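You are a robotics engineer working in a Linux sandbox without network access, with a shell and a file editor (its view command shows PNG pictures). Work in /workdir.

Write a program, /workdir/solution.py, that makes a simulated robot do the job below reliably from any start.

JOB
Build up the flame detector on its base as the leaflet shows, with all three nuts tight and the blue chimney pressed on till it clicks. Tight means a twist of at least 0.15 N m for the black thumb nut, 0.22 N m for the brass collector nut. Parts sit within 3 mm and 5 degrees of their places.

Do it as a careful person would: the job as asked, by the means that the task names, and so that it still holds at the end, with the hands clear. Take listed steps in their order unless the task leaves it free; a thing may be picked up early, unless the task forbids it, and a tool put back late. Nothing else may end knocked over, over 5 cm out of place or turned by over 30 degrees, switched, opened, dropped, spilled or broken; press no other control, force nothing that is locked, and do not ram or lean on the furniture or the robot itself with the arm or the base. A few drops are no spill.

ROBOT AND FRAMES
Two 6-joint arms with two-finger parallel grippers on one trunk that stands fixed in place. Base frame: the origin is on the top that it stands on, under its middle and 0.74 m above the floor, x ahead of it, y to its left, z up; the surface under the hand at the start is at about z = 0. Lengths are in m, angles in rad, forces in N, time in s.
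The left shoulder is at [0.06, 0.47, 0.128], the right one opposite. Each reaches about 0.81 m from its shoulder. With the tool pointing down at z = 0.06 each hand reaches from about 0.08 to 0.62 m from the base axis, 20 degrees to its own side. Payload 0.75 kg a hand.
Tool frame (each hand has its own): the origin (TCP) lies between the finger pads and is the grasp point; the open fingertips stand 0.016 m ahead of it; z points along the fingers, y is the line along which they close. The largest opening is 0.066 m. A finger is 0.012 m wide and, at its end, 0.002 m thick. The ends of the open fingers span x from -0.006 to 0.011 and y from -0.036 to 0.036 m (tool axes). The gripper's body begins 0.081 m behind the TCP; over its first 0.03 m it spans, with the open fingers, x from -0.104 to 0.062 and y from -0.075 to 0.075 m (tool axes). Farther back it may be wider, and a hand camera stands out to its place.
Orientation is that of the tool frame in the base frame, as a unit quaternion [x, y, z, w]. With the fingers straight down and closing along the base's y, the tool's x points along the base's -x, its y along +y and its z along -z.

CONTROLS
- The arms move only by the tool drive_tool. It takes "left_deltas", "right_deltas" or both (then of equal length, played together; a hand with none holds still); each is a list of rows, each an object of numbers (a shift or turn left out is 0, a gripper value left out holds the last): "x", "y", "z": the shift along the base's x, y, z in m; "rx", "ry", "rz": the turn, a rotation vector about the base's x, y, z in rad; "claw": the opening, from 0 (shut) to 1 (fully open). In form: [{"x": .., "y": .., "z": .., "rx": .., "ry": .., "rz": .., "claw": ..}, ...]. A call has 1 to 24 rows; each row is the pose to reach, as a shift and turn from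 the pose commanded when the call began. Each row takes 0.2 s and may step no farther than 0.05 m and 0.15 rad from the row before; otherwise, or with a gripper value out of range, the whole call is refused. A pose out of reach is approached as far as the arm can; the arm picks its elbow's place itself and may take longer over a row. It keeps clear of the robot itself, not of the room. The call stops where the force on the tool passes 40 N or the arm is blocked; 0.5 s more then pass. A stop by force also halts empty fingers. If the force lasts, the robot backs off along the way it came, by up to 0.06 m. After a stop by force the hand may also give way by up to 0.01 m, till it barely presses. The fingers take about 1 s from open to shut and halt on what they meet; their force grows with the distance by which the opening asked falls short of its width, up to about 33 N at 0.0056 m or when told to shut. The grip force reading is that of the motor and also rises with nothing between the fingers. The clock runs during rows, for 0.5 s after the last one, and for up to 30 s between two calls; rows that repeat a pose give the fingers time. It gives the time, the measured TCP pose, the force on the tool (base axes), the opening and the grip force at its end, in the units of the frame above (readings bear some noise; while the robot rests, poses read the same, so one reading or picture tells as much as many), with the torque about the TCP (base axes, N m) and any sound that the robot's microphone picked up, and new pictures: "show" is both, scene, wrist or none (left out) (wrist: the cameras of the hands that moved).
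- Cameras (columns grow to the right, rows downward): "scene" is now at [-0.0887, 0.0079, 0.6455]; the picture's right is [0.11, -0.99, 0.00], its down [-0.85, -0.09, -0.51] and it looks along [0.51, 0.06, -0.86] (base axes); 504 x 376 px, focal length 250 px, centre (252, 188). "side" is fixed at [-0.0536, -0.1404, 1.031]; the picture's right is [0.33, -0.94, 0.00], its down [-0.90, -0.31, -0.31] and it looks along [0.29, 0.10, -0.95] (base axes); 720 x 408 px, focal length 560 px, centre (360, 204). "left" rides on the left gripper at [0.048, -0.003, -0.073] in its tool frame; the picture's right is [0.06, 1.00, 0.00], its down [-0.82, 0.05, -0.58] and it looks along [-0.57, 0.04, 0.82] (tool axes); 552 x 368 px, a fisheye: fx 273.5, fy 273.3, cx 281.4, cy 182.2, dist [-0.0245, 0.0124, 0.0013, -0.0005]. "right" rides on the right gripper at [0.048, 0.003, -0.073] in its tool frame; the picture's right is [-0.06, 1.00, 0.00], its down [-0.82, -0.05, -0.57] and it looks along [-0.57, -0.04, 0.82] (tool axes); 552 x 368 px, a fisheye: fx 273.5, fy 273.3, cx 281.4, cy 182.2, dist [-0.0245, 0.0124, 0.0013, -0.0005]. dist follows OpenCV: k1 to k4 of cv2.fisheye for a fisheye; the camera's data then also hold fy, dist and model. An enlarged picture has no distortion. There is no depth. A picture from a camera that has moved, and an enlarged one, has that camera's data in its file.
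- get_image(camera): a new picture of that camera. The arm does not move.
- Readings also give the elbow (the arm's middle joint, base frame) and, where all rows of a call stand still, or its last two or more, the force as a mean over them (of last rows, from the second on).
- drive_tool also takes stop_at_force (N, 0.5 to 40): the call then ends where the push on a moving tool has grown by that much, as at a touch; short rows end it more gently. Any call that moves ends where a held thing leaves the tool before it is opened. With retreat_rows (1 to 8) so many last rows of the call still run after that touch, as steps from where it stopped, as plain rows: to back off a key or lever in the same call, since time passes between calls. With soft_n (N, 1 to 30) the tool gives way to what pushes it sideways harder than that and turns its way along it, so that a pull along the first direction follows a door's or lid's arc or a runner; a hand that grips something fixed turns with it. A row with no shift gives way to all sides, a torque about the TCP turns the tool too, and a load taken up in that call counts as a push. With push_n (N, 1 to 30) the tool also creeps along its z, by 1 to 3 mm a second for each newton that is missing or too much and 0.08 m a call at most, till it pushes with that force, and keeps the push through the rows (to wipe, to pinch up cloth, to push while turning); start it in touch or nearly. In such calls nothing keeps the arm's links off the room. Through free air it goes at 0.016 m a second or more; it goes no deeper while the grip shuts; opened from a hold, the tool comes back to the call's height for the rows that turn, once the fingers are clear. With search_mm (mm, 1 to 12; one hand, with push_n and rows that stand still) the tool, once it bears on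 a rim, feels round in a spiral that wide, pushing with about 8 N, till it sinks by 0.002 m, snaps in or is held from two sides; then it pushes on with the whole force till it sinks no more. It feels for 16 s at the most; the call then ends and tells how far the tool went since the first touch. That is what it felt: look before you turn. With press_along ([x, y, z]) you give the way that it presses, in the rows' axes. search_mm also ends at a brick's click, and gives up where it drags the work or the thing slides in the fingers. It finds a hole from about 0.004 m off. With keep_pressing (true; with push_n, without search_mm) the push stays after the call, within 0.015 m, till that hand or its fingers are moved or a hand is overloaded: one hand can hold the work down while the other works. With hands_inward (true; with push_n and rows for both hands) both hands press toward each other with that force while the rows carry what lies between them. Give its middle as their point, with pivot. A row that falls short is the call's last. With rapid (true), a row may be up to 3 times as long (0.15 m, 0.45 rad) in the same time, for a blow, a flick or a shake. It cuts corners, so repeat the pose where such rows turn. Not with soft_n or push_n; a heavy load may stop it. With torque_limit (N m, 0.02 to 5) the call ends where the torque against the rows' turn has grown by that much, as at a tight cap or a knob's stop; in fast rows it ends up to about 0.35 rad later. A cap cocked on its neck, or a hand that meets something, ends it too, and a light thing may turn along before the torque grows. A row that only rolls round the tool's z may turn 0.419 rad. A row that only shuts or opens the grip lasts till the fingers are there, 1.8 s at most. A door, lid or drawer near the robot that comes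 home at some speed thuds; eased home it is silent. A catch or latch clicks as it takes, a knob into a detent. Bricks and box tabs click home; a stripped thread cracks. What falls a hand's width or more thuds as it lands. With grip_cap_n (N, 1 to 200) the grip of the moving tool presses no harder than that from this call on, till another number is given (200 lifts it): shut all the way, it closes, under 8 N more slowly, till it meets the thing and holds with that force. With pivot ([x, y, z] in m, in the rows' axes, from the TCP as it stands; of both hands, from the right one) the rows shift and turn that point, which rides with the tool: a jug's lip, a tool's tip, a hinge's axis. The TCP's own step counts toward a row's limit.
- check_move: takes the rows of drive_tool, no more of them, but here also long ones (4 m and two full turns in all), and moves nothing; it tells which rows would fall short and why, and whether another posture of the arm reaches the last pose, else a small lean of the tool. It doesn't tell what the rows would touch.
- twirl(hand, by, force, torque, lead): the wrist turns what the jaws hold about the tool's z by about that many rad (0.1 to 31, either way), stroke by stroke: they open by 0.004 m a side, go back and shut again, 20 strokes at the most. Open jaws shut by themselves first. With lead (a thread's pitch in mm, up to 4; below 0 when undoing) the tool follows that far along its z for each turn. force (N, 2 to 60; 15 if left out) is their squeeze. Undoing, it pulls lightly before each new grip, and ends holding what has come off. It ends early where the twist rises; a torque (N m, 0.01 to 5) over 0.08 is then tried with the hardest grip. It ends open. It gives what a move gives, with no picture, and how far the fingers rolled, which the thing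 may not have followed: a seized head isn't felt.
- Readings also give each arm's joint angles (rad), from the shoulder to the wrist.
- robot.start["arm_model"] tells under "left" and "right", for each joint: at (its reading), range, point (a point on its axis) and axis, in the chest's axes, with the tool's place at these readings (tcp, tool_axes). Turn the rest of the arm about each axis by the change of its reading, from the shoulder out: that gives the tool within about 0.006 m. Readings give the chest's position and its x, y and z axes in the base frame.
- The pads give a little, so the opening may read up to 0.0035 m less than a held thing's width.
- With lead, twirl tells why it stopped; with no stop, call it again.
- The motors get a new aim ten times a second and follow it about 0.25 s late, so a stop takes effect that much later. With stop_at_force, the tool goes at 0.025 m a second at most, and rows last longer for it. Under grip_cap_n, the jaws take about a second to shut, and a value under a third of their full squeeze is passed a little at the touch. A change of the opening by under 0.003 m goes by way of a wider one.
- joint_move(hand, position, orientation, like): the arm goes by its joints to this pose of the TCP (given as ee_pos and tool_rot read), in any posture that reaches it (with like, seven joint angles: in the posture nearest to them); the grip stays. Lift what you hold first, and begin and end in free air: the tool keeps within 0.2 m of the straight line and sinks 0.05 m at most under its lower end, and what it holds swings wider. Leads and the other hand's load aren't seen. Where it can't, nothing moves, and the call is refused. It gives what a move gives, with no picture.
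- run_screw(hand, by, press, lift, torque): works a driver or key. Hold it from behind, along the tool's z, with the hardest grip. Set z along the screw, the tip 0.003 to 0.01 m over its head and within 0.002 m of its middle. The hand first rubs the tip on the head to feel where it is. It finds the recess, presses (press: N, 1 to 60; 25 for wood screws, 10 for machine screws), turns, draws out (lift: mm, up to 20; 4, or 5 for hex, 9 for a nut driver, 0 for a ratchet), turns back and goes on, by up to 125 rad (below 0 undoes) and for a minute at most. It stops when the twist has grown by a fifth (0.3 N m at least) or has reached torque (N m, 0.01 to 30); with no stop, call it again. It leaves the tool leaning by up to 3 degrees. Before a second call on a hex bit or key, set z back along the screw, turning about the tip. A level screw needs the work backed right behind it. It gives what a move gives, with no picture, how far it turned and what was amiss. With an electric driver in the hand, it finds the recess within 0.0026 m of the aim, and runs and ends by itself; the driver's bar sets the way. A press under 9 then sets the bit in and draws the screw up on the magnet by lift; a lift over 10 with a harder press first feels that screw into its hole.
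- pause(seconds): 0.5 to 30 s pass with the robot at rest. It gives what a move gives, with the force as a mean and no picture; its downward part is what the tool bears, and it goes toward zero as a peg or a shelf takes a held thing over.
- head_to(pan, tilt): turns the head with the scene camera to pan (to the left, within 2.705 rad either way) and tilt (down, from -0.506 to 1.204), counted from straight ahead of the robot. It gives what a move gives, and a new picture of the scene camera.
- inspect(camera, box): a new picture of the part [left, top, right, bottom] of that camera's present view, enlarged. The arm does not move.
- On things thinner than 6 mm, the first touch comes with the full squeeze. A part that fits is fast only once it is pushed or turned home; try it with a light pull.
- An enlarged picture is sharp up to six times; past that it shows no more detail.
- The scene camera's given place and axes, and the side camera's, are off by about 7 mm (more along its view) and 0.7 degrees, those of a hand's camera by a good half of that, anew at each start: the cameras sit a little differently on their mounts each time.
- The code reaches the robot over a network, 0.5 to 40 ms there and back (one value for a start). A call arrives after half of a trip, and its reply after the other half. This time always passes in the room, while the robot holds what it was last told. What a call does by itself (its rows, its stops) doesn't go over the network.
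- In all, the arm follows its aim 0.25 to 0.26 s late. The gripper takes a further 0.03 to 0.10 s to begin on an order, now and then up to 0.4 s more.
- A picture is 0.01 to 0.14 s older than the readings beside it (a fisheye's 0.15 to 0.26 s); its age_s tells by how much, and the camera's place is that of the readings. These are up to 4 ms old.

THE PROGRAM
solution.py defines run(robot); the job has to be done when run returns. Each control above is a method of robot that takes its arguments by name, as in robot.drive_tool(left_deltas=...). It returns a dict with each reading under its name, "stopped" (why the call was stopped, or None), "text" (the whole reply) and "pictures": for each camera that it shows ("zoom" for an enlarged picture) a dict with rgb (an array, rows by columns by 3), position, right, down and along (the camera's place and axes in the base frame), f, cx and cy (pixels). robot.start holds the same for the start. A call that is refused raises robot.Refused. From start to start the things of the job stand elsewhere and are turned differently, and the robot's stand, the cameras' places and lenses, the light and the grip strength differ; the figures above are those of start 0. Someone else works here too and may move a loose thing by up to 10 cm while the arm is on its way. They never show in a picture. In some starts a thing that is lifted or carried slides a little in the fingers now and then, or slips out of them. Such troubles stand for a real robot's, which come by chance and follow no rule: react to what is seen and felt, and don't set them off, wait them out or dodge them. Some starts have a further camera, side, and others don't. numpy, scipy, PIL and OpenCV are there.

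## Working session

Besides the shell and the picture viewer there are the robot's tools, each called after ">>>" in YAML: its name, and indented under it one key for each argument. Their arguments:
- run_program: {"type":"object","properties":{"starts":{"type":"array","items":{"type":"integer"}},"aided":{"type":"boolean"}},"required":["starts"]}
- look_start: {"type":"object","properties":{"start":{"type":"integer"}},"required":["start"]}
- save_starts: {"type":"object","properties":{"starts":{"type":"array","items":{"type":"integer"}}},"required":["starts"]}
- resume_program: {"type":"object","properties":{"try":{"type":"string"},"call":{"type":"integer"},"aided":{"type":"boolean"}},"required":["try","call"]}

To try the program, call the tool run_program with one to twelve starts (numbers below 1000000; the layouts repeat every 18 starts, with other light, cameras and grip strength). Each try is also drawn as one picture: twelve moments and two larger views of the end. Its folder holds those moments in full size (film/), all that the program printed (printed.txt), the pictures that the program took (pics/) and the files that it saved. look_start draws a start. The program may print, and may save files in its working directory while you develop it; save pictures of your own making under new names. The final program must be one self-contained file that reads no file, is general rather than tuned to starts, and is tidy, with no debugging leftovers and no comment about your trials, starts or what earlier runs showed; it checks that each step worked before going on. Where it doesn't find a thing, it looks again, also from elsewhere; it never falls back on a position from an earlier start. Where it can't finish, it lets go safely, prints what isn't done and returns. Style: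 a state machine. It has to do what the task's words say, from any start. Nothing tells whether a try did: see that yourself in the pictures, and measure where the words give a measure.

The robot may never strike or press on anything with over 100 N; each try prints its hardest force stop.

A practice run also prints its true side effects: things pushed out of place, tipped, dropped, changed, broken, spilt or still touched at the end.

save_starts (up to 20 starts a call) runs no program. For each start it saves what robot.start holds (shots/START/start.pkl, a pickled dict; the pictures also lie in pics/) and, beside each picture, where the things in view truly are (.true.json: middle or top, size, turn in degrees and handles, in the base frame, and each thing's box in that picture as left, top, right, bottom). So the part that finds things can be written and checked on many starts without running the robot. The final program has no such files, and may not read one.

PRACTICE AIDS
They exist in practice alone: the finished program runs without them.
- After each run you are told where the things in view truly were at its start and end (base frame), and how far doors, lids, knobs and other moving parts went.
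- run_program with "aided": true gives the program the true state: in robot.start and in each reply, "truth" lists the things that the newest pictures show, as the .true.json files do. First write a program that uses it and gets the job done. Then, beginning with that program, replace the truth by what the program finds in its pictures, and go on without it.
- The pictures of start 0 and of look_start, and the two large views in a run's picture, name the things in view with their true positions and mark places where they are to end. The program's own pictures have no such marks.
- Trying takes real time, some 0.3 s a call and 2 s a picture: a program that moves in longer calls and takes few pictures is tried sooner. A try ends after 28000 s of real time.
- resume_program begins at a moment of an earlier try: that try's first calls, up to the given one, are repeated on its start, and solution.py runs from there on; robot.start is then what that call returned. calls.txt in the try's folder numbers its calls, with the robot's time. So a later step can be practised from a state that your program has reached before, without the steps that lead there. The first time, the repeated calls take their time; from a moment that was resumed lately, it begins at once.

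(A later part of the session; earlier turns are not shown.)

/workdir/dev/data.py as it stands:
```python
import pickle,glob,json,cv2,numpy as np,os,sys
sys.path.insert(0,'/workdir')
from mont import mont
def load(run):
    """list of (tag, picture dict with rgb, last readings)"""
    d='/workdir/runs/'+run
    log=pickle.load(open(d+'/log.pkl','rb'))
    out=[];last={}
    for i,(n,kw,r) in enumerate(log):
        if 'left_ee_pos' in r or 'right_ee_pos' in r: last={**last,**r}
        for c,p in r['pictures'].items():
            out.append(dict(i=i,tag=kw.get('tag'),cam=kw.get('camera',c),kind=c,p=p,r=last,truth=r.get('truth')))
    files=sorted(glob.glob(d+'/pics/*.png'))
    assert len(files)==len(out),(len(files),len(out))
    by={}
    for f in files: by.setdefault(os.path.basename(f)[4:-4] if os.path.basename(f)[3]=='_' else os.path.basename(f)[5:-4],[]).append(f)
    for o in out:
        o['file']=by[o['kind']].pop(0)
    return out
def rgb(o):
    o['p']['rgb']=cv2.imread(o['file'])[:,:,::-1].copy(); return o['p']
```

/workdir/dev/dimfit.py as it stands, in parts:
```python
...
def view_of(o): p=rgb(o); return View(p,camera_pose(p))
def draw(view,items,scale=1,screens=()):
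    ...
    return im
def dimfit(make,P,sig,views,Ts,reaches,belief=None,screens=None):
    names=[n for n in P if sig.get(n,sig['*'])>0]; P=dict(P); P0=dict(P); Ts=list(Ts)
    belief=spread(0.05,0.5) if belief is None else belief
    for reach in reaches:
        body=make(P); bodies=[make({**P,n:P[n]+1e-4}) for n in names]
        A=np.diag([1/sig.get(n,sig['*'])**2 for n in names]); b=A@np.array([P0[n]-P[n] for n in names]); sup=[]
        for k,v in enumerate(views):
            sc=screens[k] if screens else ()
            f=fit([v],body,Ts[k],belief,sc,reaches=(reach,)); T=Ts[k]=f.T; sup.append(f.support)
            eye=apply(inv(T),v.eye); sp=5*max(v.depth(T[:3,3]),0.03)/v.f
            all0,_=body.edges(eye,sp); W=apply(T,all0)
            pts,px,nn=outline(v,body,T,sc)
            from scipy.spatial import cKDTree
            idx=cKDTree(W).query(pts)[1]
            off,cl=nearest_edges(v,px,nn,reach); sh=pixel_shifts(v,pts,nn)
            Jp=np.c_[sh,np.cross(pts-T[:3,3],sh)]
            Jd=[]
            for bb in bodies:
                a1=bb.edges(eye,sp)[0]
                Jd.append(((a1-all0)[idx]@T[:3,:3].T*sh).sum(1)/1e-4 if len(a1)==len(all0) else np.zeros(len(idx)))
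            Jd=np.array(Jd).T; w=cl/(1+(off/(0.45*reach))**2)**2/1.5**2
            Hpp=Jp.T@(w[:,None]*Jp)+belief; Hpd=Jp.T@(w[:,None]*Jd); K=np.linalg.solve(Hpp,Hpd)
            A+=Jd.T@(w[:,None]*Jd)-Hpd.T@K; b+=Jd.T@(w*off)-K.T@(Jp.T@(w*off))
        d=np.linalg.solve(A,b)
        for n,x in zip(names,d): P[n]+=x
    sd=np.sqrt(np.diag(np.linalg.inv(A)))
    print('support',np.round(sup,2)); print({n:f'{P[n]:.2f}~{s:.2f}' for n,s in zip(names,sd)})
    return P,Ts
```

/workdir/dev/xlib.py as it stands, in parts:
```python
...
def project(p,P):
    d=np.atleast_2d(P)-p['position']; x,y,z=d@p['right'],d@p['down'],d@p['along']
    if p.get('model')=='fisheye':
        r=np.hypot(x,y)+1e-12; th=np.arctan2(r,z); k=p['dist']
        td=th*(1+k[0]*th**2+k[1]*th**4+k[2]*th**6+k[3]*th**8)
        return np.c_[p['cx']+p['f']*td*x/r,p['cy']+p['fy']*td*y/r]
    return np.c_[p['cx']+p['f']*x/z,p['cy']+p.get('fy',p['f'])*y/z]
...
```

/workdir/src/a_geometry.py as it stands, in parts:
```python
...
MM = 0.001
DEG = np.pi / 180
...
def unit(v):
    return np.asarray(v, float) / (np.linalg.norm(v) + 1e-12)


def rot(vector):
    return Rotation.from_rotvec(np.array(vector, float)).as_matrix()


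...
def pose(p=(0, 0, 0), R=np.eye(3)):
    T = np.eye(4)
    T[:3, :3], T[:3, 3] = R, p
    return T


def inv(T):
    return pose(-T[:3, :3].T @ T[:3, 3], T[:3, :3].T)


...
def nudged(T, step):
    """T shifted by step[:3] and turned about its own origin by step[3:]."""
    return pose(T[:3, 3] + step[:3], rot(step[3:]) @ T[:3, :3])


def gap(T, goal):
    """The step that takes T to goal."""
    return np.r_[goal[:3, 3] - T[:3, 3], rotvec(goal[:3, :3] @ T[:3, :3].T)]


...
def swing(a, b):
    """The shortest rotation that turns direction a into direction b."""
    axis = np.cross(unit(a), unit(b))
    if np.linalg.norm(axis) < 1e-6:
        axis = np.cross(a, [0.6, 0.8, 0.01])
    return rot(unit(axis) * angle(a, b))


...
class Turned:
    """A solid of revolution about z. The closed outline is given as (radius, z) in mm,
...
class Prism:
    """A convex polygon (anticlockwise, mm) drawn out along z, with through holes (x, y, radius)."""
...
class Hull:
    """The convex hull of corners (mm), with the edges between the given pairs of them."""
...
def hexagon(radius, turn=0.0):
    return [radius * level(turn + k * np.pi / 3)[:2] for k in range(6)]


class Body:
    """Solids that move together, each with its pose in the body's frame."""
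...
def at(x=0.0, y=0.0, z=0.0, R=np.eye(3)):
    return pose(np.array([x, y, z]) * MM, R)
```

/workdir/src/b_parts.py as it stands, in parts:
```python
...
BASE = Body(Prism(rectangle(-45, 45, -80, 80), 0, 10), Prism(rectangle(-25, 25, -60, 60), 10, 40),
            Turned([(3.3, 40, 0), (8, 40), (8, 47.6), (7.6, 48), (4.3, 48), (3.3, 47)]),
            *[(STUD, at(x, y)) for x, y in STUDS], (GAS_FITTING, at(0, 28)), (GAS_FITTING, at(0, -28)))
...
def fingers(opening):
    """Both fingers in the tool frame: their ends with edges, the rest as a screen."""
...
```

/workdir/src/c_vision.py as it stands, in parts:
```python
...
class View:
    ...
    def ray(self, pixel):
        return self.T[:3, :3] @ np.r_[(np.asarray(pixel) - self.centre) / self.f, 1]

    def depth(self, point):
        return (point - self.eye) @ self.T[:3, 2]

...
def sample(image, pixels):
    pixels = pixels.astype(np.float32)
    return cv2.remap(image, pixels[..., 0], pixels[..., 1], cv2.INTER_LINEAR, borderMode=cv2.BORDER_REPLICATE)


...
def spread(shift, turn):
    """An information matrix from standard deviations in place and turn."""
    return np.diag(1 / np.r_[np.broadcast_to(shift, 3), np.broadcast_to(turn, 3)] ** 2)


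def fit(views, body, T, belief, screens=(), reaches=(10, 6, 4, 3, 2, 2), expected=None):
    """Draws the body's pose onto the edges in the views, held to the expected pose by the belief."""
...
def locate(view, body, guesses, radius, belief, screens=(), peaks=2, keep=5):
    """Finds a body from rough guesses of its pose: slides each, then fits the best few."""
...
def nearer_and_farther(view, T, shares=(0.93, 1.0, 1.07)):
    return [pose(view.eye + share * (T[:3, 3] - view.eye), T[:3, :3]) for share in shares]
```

View /tmp/m.png

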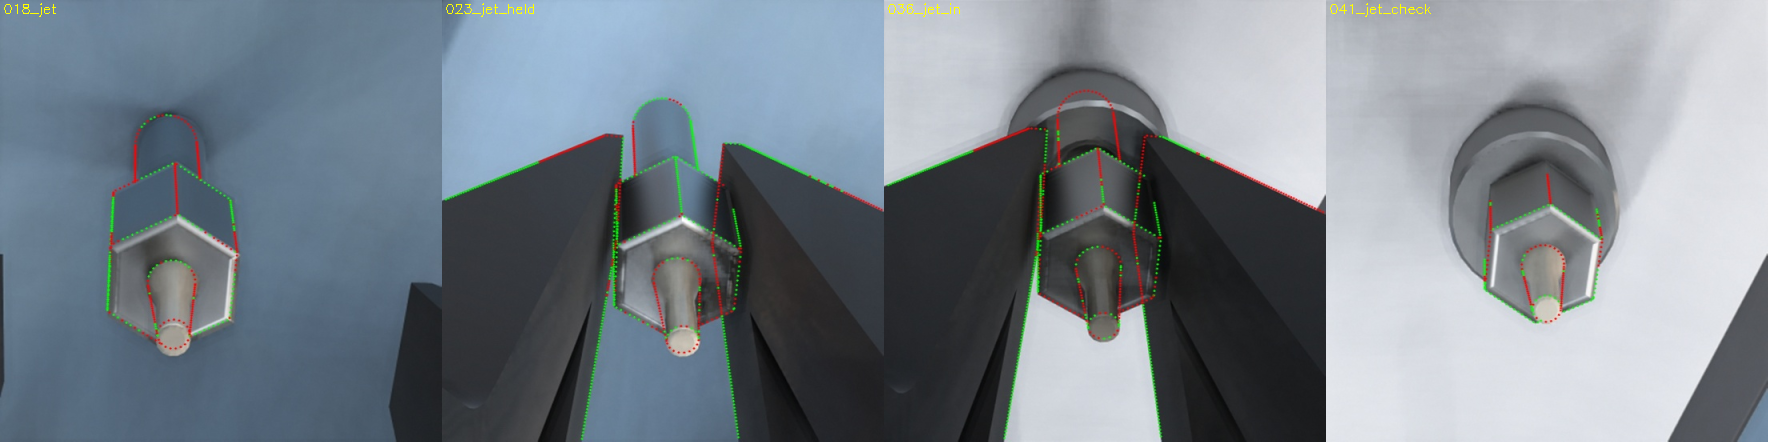

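```bash
cd /workdir/dev && cat > m_jet.py <<'E'
from dimfit import *
exec(open('/workdir/src/b_parts.py').read())
np.set_printoptions(precision=2,suppress=True,linewidth=200)
import re
def pics(run,pat):
    L={o['i']:o for o in load(run) if o['kind']=='zoom'}
    idx=[int(os.path.basename(f)[:3]) for f in sorted(glob.glob(f'/workdir/runs/{run}/*_{pat}.jpg'))]
    return L,idx
def base_in(o,screens=()):
    v=view_of(o); t=[t for t in o['r']['truth'] if t['name']=='detector base']
    c=t[0]['centre']; T=pose([c[0],c[1],0.004])
    # true camera differs from the reading by a few degrees
    G=[nudged(G,np.r_[0,0,0,a,b,t]) for G in nearer_and_farther(v,T) for t in(-.06,0,.06) for a,b in((0,0),)]
    return locate(v,BASE,G,0.03,spread(0.02,0.1),screens,keep=4)
def frustum(R0,R1,z0,z1):
    c=[(*p,z0) for p in hexagon(R0)]+[(*p,z1) for p in hexagon(R1)]
    return Hull(c,[(6+k,6+(k+1)%6) for k in range(6)])
def make(P):
    return Body(Turned([(0,0),(P['r'],0),(P['r'],P['z0'],0),(0,P['z0'])]),Prism(hexagon(P['R']),P['z0'],P['z1']),frustum(P['R'],P['R']-P['c'],P['z1'],P['z1']+P['c']),
      Turned([(0,P['z1']),(P['r1'],P['z1']+P['c']),(P['r2'],P['z2'],0),(P['r2'],P['top']),(0,P['top'])]))
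if __name__=='__main__':
    P=dict(r=3,z0=20,z1=30.5,R=5.9,c=0.6,r1=2.1,r2=1.25,z2=35,top=40)
    views=[];Ts=[];tied=[]
    for run in('009_start3','009_start21','007_start14','007_start9'):
        L,idx=pics(run,'jet_check')
        for i in idx:
            f=base_in(L[i-1]); v=view_of(L[i]); S=f.T@at(0,0,28)
            g=locate(v,make(P),[S@pose(R=about) for about in [rot(Z*k*6*DEG) for k in range(10)]],0.002,spread(0.0003,[0.005,0.005,0.1]),[(BASE,f.T)])
            g=fit([v],make(P),g.T,spread(0.0002,[0.005,0.005,0.1]),[(BASE,f.T)],expected=pose(S[:3,3],g.T[:3,:3]))
            print(run,i,round(f.support,2),round(g.support,2),(inv(S)@g.T)[:3,3]/MM); views.append(v);Ts.append(g.T);tied.append(S)
    pickle.dump((views,Ts,tied),open('/tmp/jet.pkl','wb'))
    cv2.imwrite('/tmp/m.png',np.hstack([draw(v,[(make(P),T)])[100:500,76:476] for v,T in zip(views,Ts)]))
E
python3 m_jet.py
```

```text
009_start3 41 0.72 0.29 [ 0.49  0.18 -0.01]
009_start21 40 0.76 0.3 [-0.63 -0.25 -0.09]
007_start14 41 0.73 0.25 [-0.08 -0.3   0.1 ]
007_start9 38 0.66 0.25 [ 0.07 -0.07  0.02]
```

View /tmp/m.png

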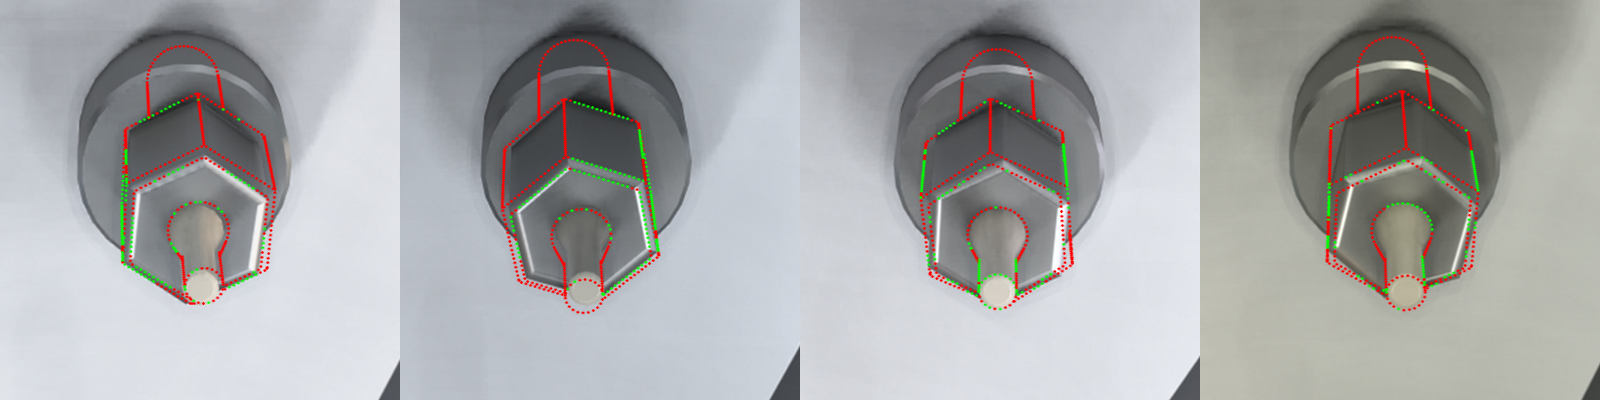

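```bash
cd /workdir/dev && python3 - <<'E'
s=open('dimfit.py').read()
s=s.replace("def dimfit(make,P,sig,views,Ts,reaches,belief=None,screens=None):","def dimfit(make,P,sig,views,Ts,reaches,belief=None,screens=None,tied=None):")
s=s.replace("f=fit([v],body,Ts[k],belief,sc,reaches=(reach,)); T=Ts[k]=f.T; sup.append(f.support)",
"""bel=belief[k] if isinstance(belief,list) else belief
            ex=None
            if tied and tied[k] is not None:
                S=tied[k]; R=Ts[k][:3,:3]; ex=pose(S[:3,3],swing(R[:,2],S[:3,2])@R)
            f=fit([v],body,Ts[k],bel,sc,reaches=(reach,),expected=ex); T=Ts[k]=f.T; sup.append(f.support)""")
s=s.replace("Hpp=Jp.T@(w[:,None]*Jp)+belief;","Hpp=Jp.T@(w[:,None]*Jp)+bel;")
s=s.replace("b+=Jd.T@(w*off)-K.T@(Jp.T@(w*off))","b+=Jd.T@(w*off)-K.T@(Jp.T@(w*off)+(bel@gap(T,ex) if ex is not None else 0))")
open('dimfit.py','w').write(s)
E
cat > m_jet2.py <<'E'
from m_jet import *
views,Ts,tied=pickle.load(open('/tmp/jet.pkl','rb'))
screens=[[(BASE,S@at(0,0,-28))] for S in tied]
belief=[spread([0.0004,0.0004,0.0003],[0.01,0.01,0.1])]*4
P=dict(r=3,z0=20,z1=31.4,R=5.55,c=0.6,r1=2.0,r2=1.2,z2=36,top=40)
# held and standing views
for run in('009_start3','009_start21','007_start14','007_start9'):
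    for pat in('jet','jet_held'):
        L,idx=pics(run,pat)
        for i in idx[-1:]:
            o=L[i]; v=view_of(o); r=o['r']; side=o['cam']; tool=pose(r[side+'_ee_pos'],Rotation.from_quat(r[side+'_tool_rot']).as_matrix())
            sc=[(fingers(r[side+'_grip_width']+0.001),tool)] if pat=='jet_held' else []
            c=v.eye+unit(v.ray(v.size/2))*(0.122 if pat=='jet_held' else 0.135)
            G=[pose(c-Z*0.022,rot(Z*k*10*DEG)) for k in range(6)]
            g=locate(v,make(P),[h for T in G for h in nearer_and_farther(v,T,(0.8,0.87,0.94,1,1.07))],0.01,spread(0.01,[0.06,0.06,0.1]),(),keep=8)
            print(run,pat,i,round(g.support,2),v.depth(g.T[:3,3]))
            views.append(v);Ts.append(g.T);tied.append(None);screens.append(());belief.append(spread(0.01,0.05))
P,Ts=dimfit(make,P,{'*':0.6,'z0':0.3,'top':0.05,'z2':0},views,Ts,(6,5,4,4,3,3,2,2),belief,screens,tied)
ims=[draw(v,[(make(P),T)],screens=s)[60:500,96:456] for v,T,s in zip(views,Ts,screens)]
cv2.imwrite('/tmp/m.png',cv2.resize(np.vstack([np.hstack(ims[:6]),np.hstack(ims[6:12])]),None,fx=0.85,fy=0.85,interpolation=cv2.INTER_AREA))
E
python3 m_jet2.py
```

```text
009_start3 jet 18 0.4 0.1355520516186944
009_start3 jet_held 28 0.34 0.11564937455506766
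009_start21 jet 17 0.48 0.13737796783679315
009_start21 jet_held 27 0.54 0.12143376940334104
007_start14 jet 17 0.48 0.13037858117747148
007_start14 jet_held 27 0.22 0.10716918279760262
007_start9 jet 17 0.35 0.12232841314520093
007_start9 jet_held 26 0.47 0.10468170697851886
support [0.46 0.52 0.48 0.51 0.4  0.34 0.49 0.57 0.53 0.23 0.34 0.52]
{'r': '3.00~0.01', 'z0': '20.10~0.07', 'z1': '31.18~0.06', 'R': '5.53~0.01', 'c': '0.57~0.01', 'r1': '1.99~0.01', 'r2': '1.17~0.01', 'top': '40.00~0.05'}
```

View /tmp/m.png

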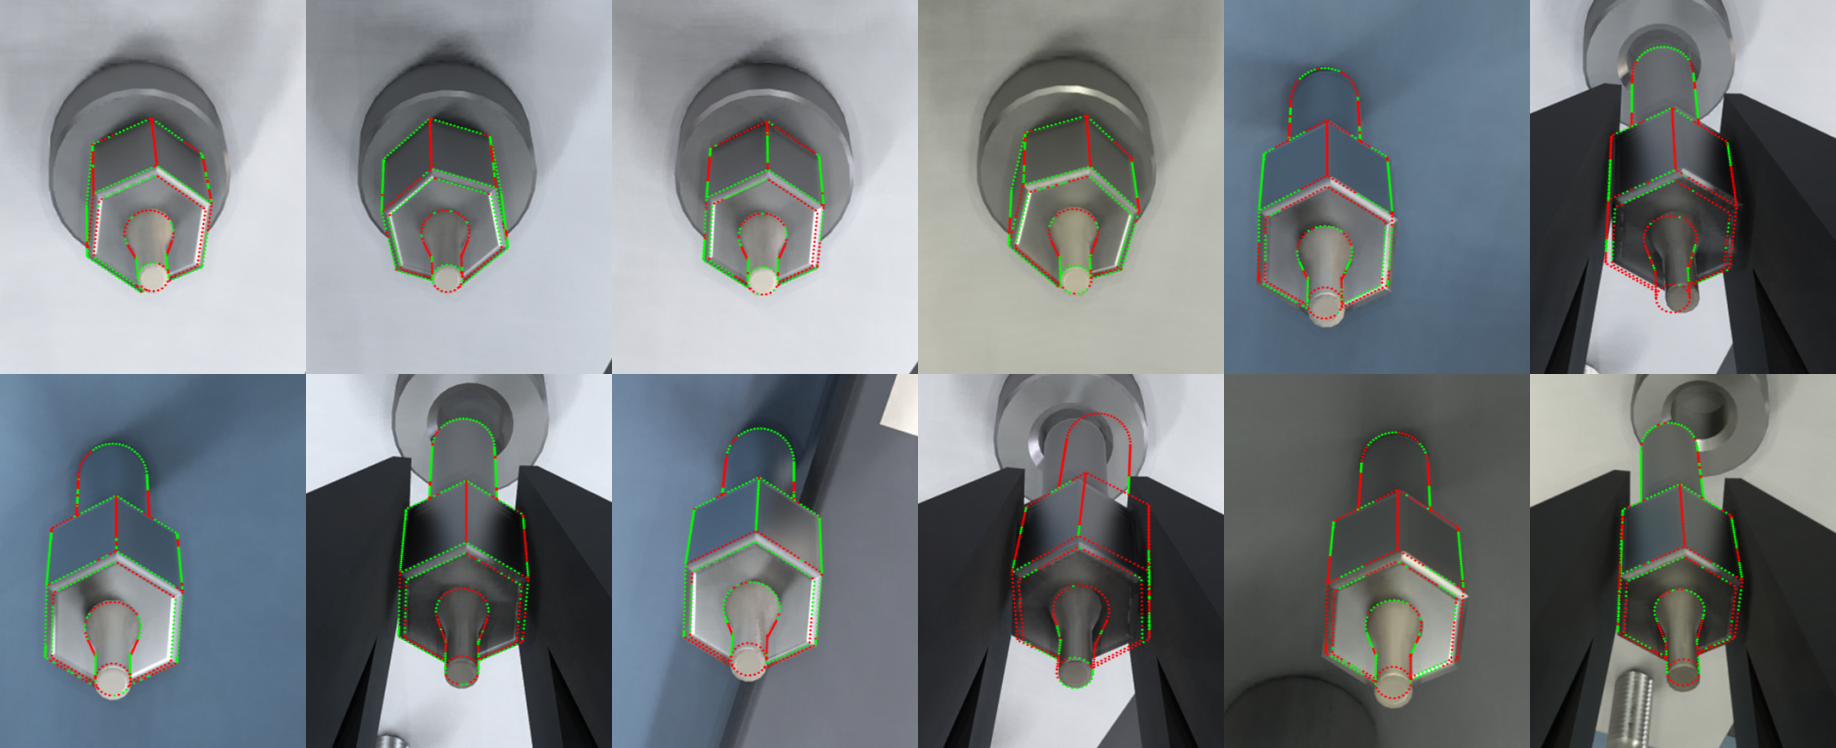

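```bash
cd /workdir/dev && cat > m_all.py <<'E'
from m_jet import *
RUNS=('009_start3','009_start21','007_start14','007_start9')
def mk_jet(P):
    return Body(Turned([(0,P['b']),(P['r'],P['b']),(P['r'],P['z0'],0),(0,P['z0'])]),Prism(hexagon(P['R']),P['z0'],P['z1']),frustum(P['R'],P['R']-P['c'],P['z1'],P['z1']+P['c']),
      Turned([(0,P['z1']),(P['r1'],P['z1']+P['c']),(P['r2'],P['z2'],0),(P['r2'],P['top']),(0,P['top'])]))
def mk_thumb(P): return Body(Turned([(3,0),(7,0),(7,4,0),(P['R'],P['z0']),(P['R'],P['z1'],0),(P['Rt'],14),(P['ro'],14),(P['ri'],P['zi']),(P['ri'],P['zi']-1,0)]))
def mk_tube(P): return Body(Turned([(4.9,0),(P['r'],P['b']),(P['r'],P['z0'],0),(P['R'],P['z0']),(P['R'],P['z1']),(P['r'],P['z1']),(P['r'],P['z2']),(P['rt'],65),(P['ri'],65)]))
def mk_brass(P): return Body(Turned([(15.4,0),(P['r'],0),(P['r'],P['z0'],0),(P['R'],P['z0']+0.1),(P['R'],33.5,0),(P['Rt'],34),(P['ri'],34),(P['ri'],P['z1']),(15.4,P['z1'],0)]))
cases=dict(jet=(mk_jet,dict(b=0.8,r=3,z0=20,z1=31.3,R=5.53,c=0.57,r1=2.0,r2=1.17,z2=36,top=40),{'*':0.6,'z0':0.2,'top':0.05,'z2':0},40),
 thumb=(mk_thumb,dict(R=10.8,z0=4,z1=13.5,Rt=10.4,ro=4.2,ri=3,zi=14),{'*':0.5,'z1':0,'z0':0.1,'Rt':0.1},14),
 tube=(mk_tube,dict(r=6,b=0.5,z0=37,z1=39,R=10.7,z2=64.4,rt=5.5,ri=4.9),{'*':0.6,'r':0.02},65),
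 brass=(mk_brass,dict(r=18,z0=14,R=18.8,Rt=18.3,ri=7.5,z1=30),{'*':0.6,'r':0.05},34))
NAMES=dict(jet='flame jet',thumb='black thumb nut',tube='collector tube',brass='brass collector nut')
rows=[]
for kind in sys.argv[1:]:
    make,P,sig,H=cases[kind]; views=[];Ts=[];tied=[];screens=[];belief=[]
    if kind=='jet':
        views,Ts,tied=pickle.load(open('/tmp/jet.pkl','rb')); screens=[[(BASE,S@at(0,0,-28))] for S in tied]; belief=[spread([0.0004,0.0004,0.0003],[0.01,0.01,0.1])]*4
    for run in RUNS:
        L,idx=pics(run,kind)
        for i in idx:
            o=L[i]; v=view_of(o); t=[t for t in o['r']['truth'] if t['name']==NAMES[kind]]
            if not t: continue
            t=min(t,key=lambda t:np.linalg.norm(np.array(t['centre'])-v.eye))
            if t['tilt']>2: continue
            c=v.eye+unit(v.ray(v.size/2))*np.linalg.norm(v.eye-t['centre'])
            G=[pose(c-Z*H/2*MM,rot(Z*k*10*DEG)) for k in range(6 if kind=='jet' else 1)]
            g=locate(v,make(P),[h for T in G for h in nearer_and_farther(v,T,(0.9,0.95,1,1.05,1.1))],0.01,spread(0.01,[0.06,0.06,0.1]),(),keep=12)
            if g.support<0.3: continue
            views.append(v);Ts.append(g.T);tied.append(None);screens.append(());belief.append(spread(0.01,0.05))
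    print(kind); P,Ts=dimfit(make,P,sig,views,Ts,(6,5,4,4,3,3,2,2),belief,screens,tied)
    ims=[draw(v,[(make(P),T)],screens=s)[60:500,76:476] for v,T,s in zip(views,Ts,screens)][-1::-2][:4]
    rows.append(np.hstack((ims*4)[:3]))
cv2.imwrite('/tmp/m.png',cv2.resize(np.vstack([np.hstack(rows[:2]),np.hstack(rows[2:])]),None,fx=0.8,fy=0.8,interpolation=cv2.INTER_AREA))
E
python3 m_all.py jet thumb tube brass
```

```text
jet
support [0.48 0.52 0.51 0.49 0.45 0.38 0.55 0.51 0.63 0.55 0.46 0.35]
{'b': '0.90~0.26', 'r': '3.01~0.02', 'z0': '20.08~0.11', 'z1': '30.89~0.07', 'R': '5.54~0.01', 'c': '0.53~0.01', 'r1': '2.01~0.01', 'r2': '1.20~0.01', 'top': '40.01~0.05'}
thumb
support [0.65 0.64 0.7  0.64 0.63 0.56 0.63 0.62]
{'R': '10.95~0.08', 'z0': '4.04~0.08', 'Rt': '10.43~0.08', 'ro': '4.29~0.03', 'ri': '3.07~0.02', 'zi': '14.08~0.03'}
tube
support [0.63 0.64 0.75 0.71]
{'r': '6.01~0.02', 'b': '0.61~0.47', 'z0': '37.49~0.17', 'z1': '39.48~0.14', 'R': '10.53~0.04', 'z2': '64.18~0.05', 'rt': '5.40~0.03', 'ri': '4.78~0.02'}
brass
support [0.72 0.66 0.75 0.69]
{'r': '18.01~0.05', 'z0': '14.62~0.25', 'R': '18.95~0.05', 'Rt': '18.01~0.05', 'ri': '7.17~0.02', 'z1': '30.04~0.07'}
```

View /tmp/m.png

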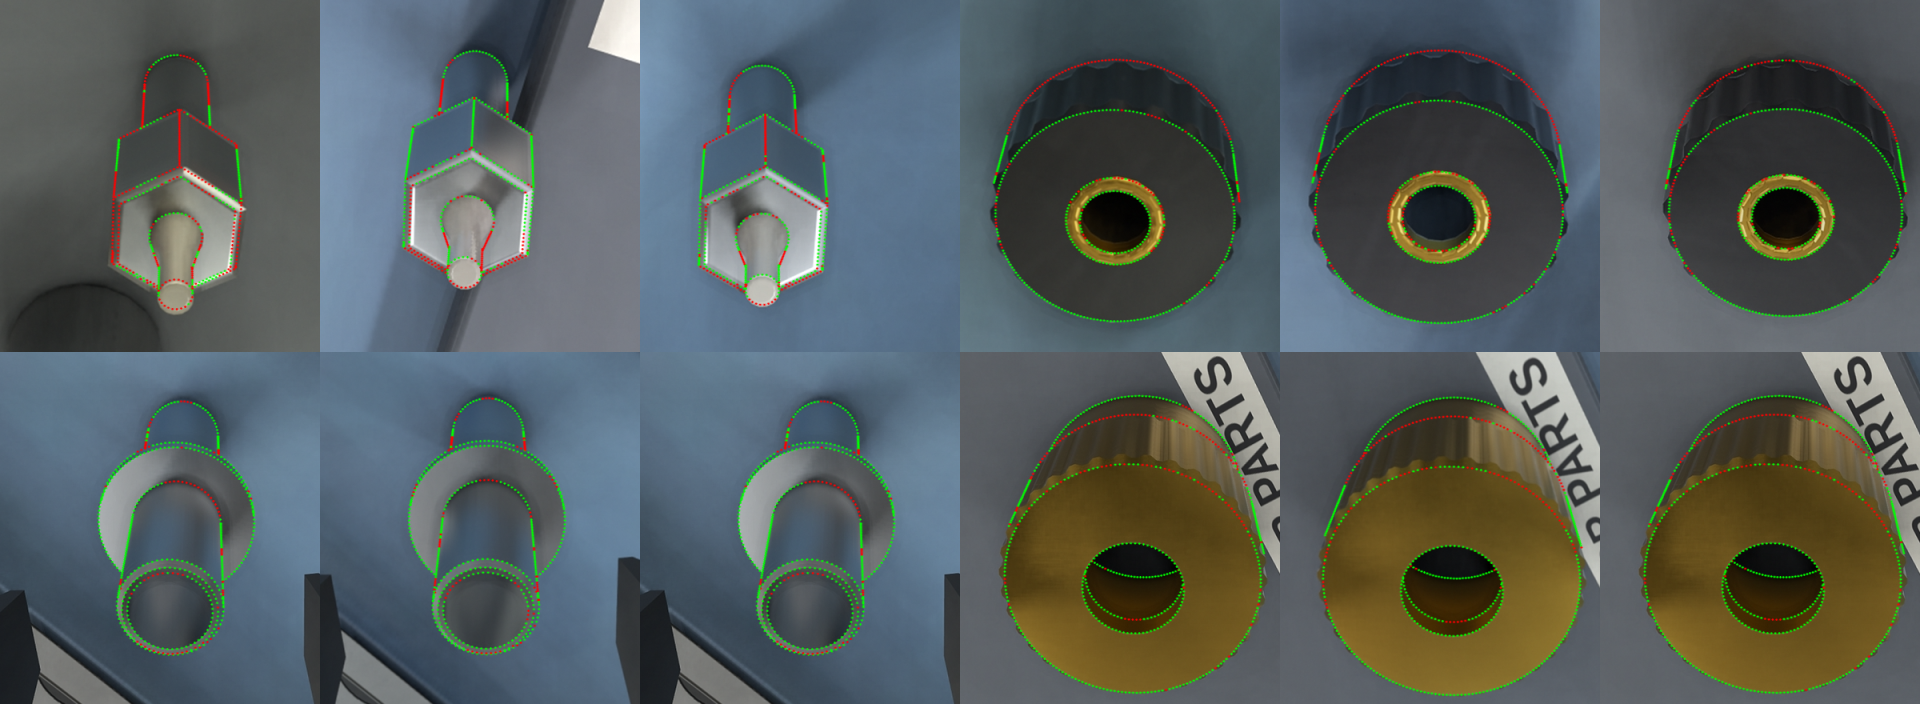

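```bash
cd /workdir/dev
cat > /tmp/a.py <<'E'
import sys; sys.path.insert(0,'/workdir/dev')
from dimfit import *
import json
for s in (0,7):
    T=json.load(open(f'/workdir/shots/{s}/pics/000_scene.true.json')); T=T if isinstance(T,list) else T['things']
    for t in T:
        if any(w in t['name'] for w in('board','leaflet','tub','shirt','base')) and 'tube' not in t['name']: print(s,{k:v for k,v in t.items() if k not in('box',)})
ims=[]
for run in('005_start7',):
    L=[o for o in load(run) if o['cam']=='scene' and o['kind']=='zoom']; print(len(L),L[0]['p']['f'],{k:v for k,v in L[0]['p'].items()})
    res=0.0006; ys=np.arange(0.52,-0.5,-res); xs=np.arange(0.5,-0.03,-res); G=np.dstack([*np.meshgrid(xs,ys,indexing='ij'),np.full((len(xs),len(ys)),0.010)])
    out=np.zeros((*G.shape[:2],3),np.uint8)
    for o in L:
        v=view_of(o); px=v.project(G.reshape(-1,3)).reshape(*G.shape[:2],2); ok=((px>0)&(px<v.size-1)).all(2); out[ok]=sample(v.rgb,px)[ok]
    ims.append(out[:,:,::-1])
cv2.imwrite('/tmp/m.png',np.vstack(ims))
E
python3 /tmp/a.py
```

```text
0 {'name': 'detector base', 'centre': [0.255, 0.06, 0.03], 'size': [0.16, 0.09, 0.06], 'yaw': -90.0, 'tilt': 0, 'foot_top_z': [0.0, 0.06]}
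0 {'name': 'detector leaflet', 'centre': [0.537, -0.122, 0.133], 'size': [0.42, 0.193, 0.265], 'yaw': -92.0, 'tilt': 0, 'foot_top_z': [0.0, 0.265]}
0 {'name': 'collector board', 'centre': [0.26, -0.19, 0.016], 'size': [0.22, 0.16, 0.032], 'yaw': -90.0, 'tilt': 0, 'foot_top_z': [0.0, 0.032]}
0 {'name': 'teal t-shirt', 'centre': [0.558, 0.241, 0.054], 'corners': [[0.448, 0.206, 0.02], [0.652, 0.162, 0.069], [0.673, 0.318, 0.017], [0.459, 0.311, 0.016]], 'top_z': 0.151}
0 {'name': 'housing board', 'centre': [0.259, 0.315, 0.013], 'size': [0.22, 0.16, 0.025], 'yaw': -89.0, 'tilt': 0, 'foot_top_z': [0.0, 0.025]}
0 {'name': 'white laundry tub', 'centre': [0.56, 0.23, 0.038], 'size': [0.23, 0.28, 0.075], 'yaw': -90.0, 'tilt': 0, 'foot_top_z': [0.0, 0.075]}
7 {'name': 'detector base', 'centre': [0.255, 0.06, 0.03], 'size': [0.16, 0.09, 0.06], 'yaw': -90.0, 'tilt': 0, 'foot_top_z': [0.0, 0.06]}
7 {'name': 'collector board', 'centre': [0.26, -0.19, 0.016], 'size': [0.22, 0.16, 0.032], 'yaw': -90.0, 'tilt': 0, 'foot_top_z': [0.0, 0.032]}
7 {'name': 'teal t-shirt', 'centre': [0.558, 0.241, 0.054], 'corners': [[0.448, 0.206, 0.02], [0.652, 0.162, 0.069], [0.673, 0.318, 0.017], [0.459, 0.312, 0.016]], 'top_z': 0.151}
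7 {'name': 'housing board', 'centre': [0.265, 0.315, 0.013], 'size': [0.22, 0.16, 0.025], 'yaw': -97.0, 'tilt': 0, 'foot_top_z': [0.0, 0.025]}
7 {'name': 'detector leaflet', 'centre': [0.555, -0.16, 0.133], 'size': [0.42, 0.193, 0.265], 'yaw': -101.0, 'tilt': 0, 'foot_top_z': [0.0, 0.265]}
7 {'name': 'white laundry tub', 'centre': [0.56, 0.23, 0.038], 'size': [0.23, 0.28, 0.075], 'yaw': -90.0, 'tilt': 0, 'foot_top_z': [0.0, 0.075]}
8 827.2 {'position': array([-0.0899,  0.0031,  0.6439]), 'right': array([ 0.0436, -0.9991,  0.    ]), 'down': array([-0.869 , -0.0379, -0.4934]), 'along': array([ 0.4929,  0.0215, -0.8698]), 'f': 827.2, 'cx': 756.0, 'cy': 188.0, 'age_s': 0.038}
```

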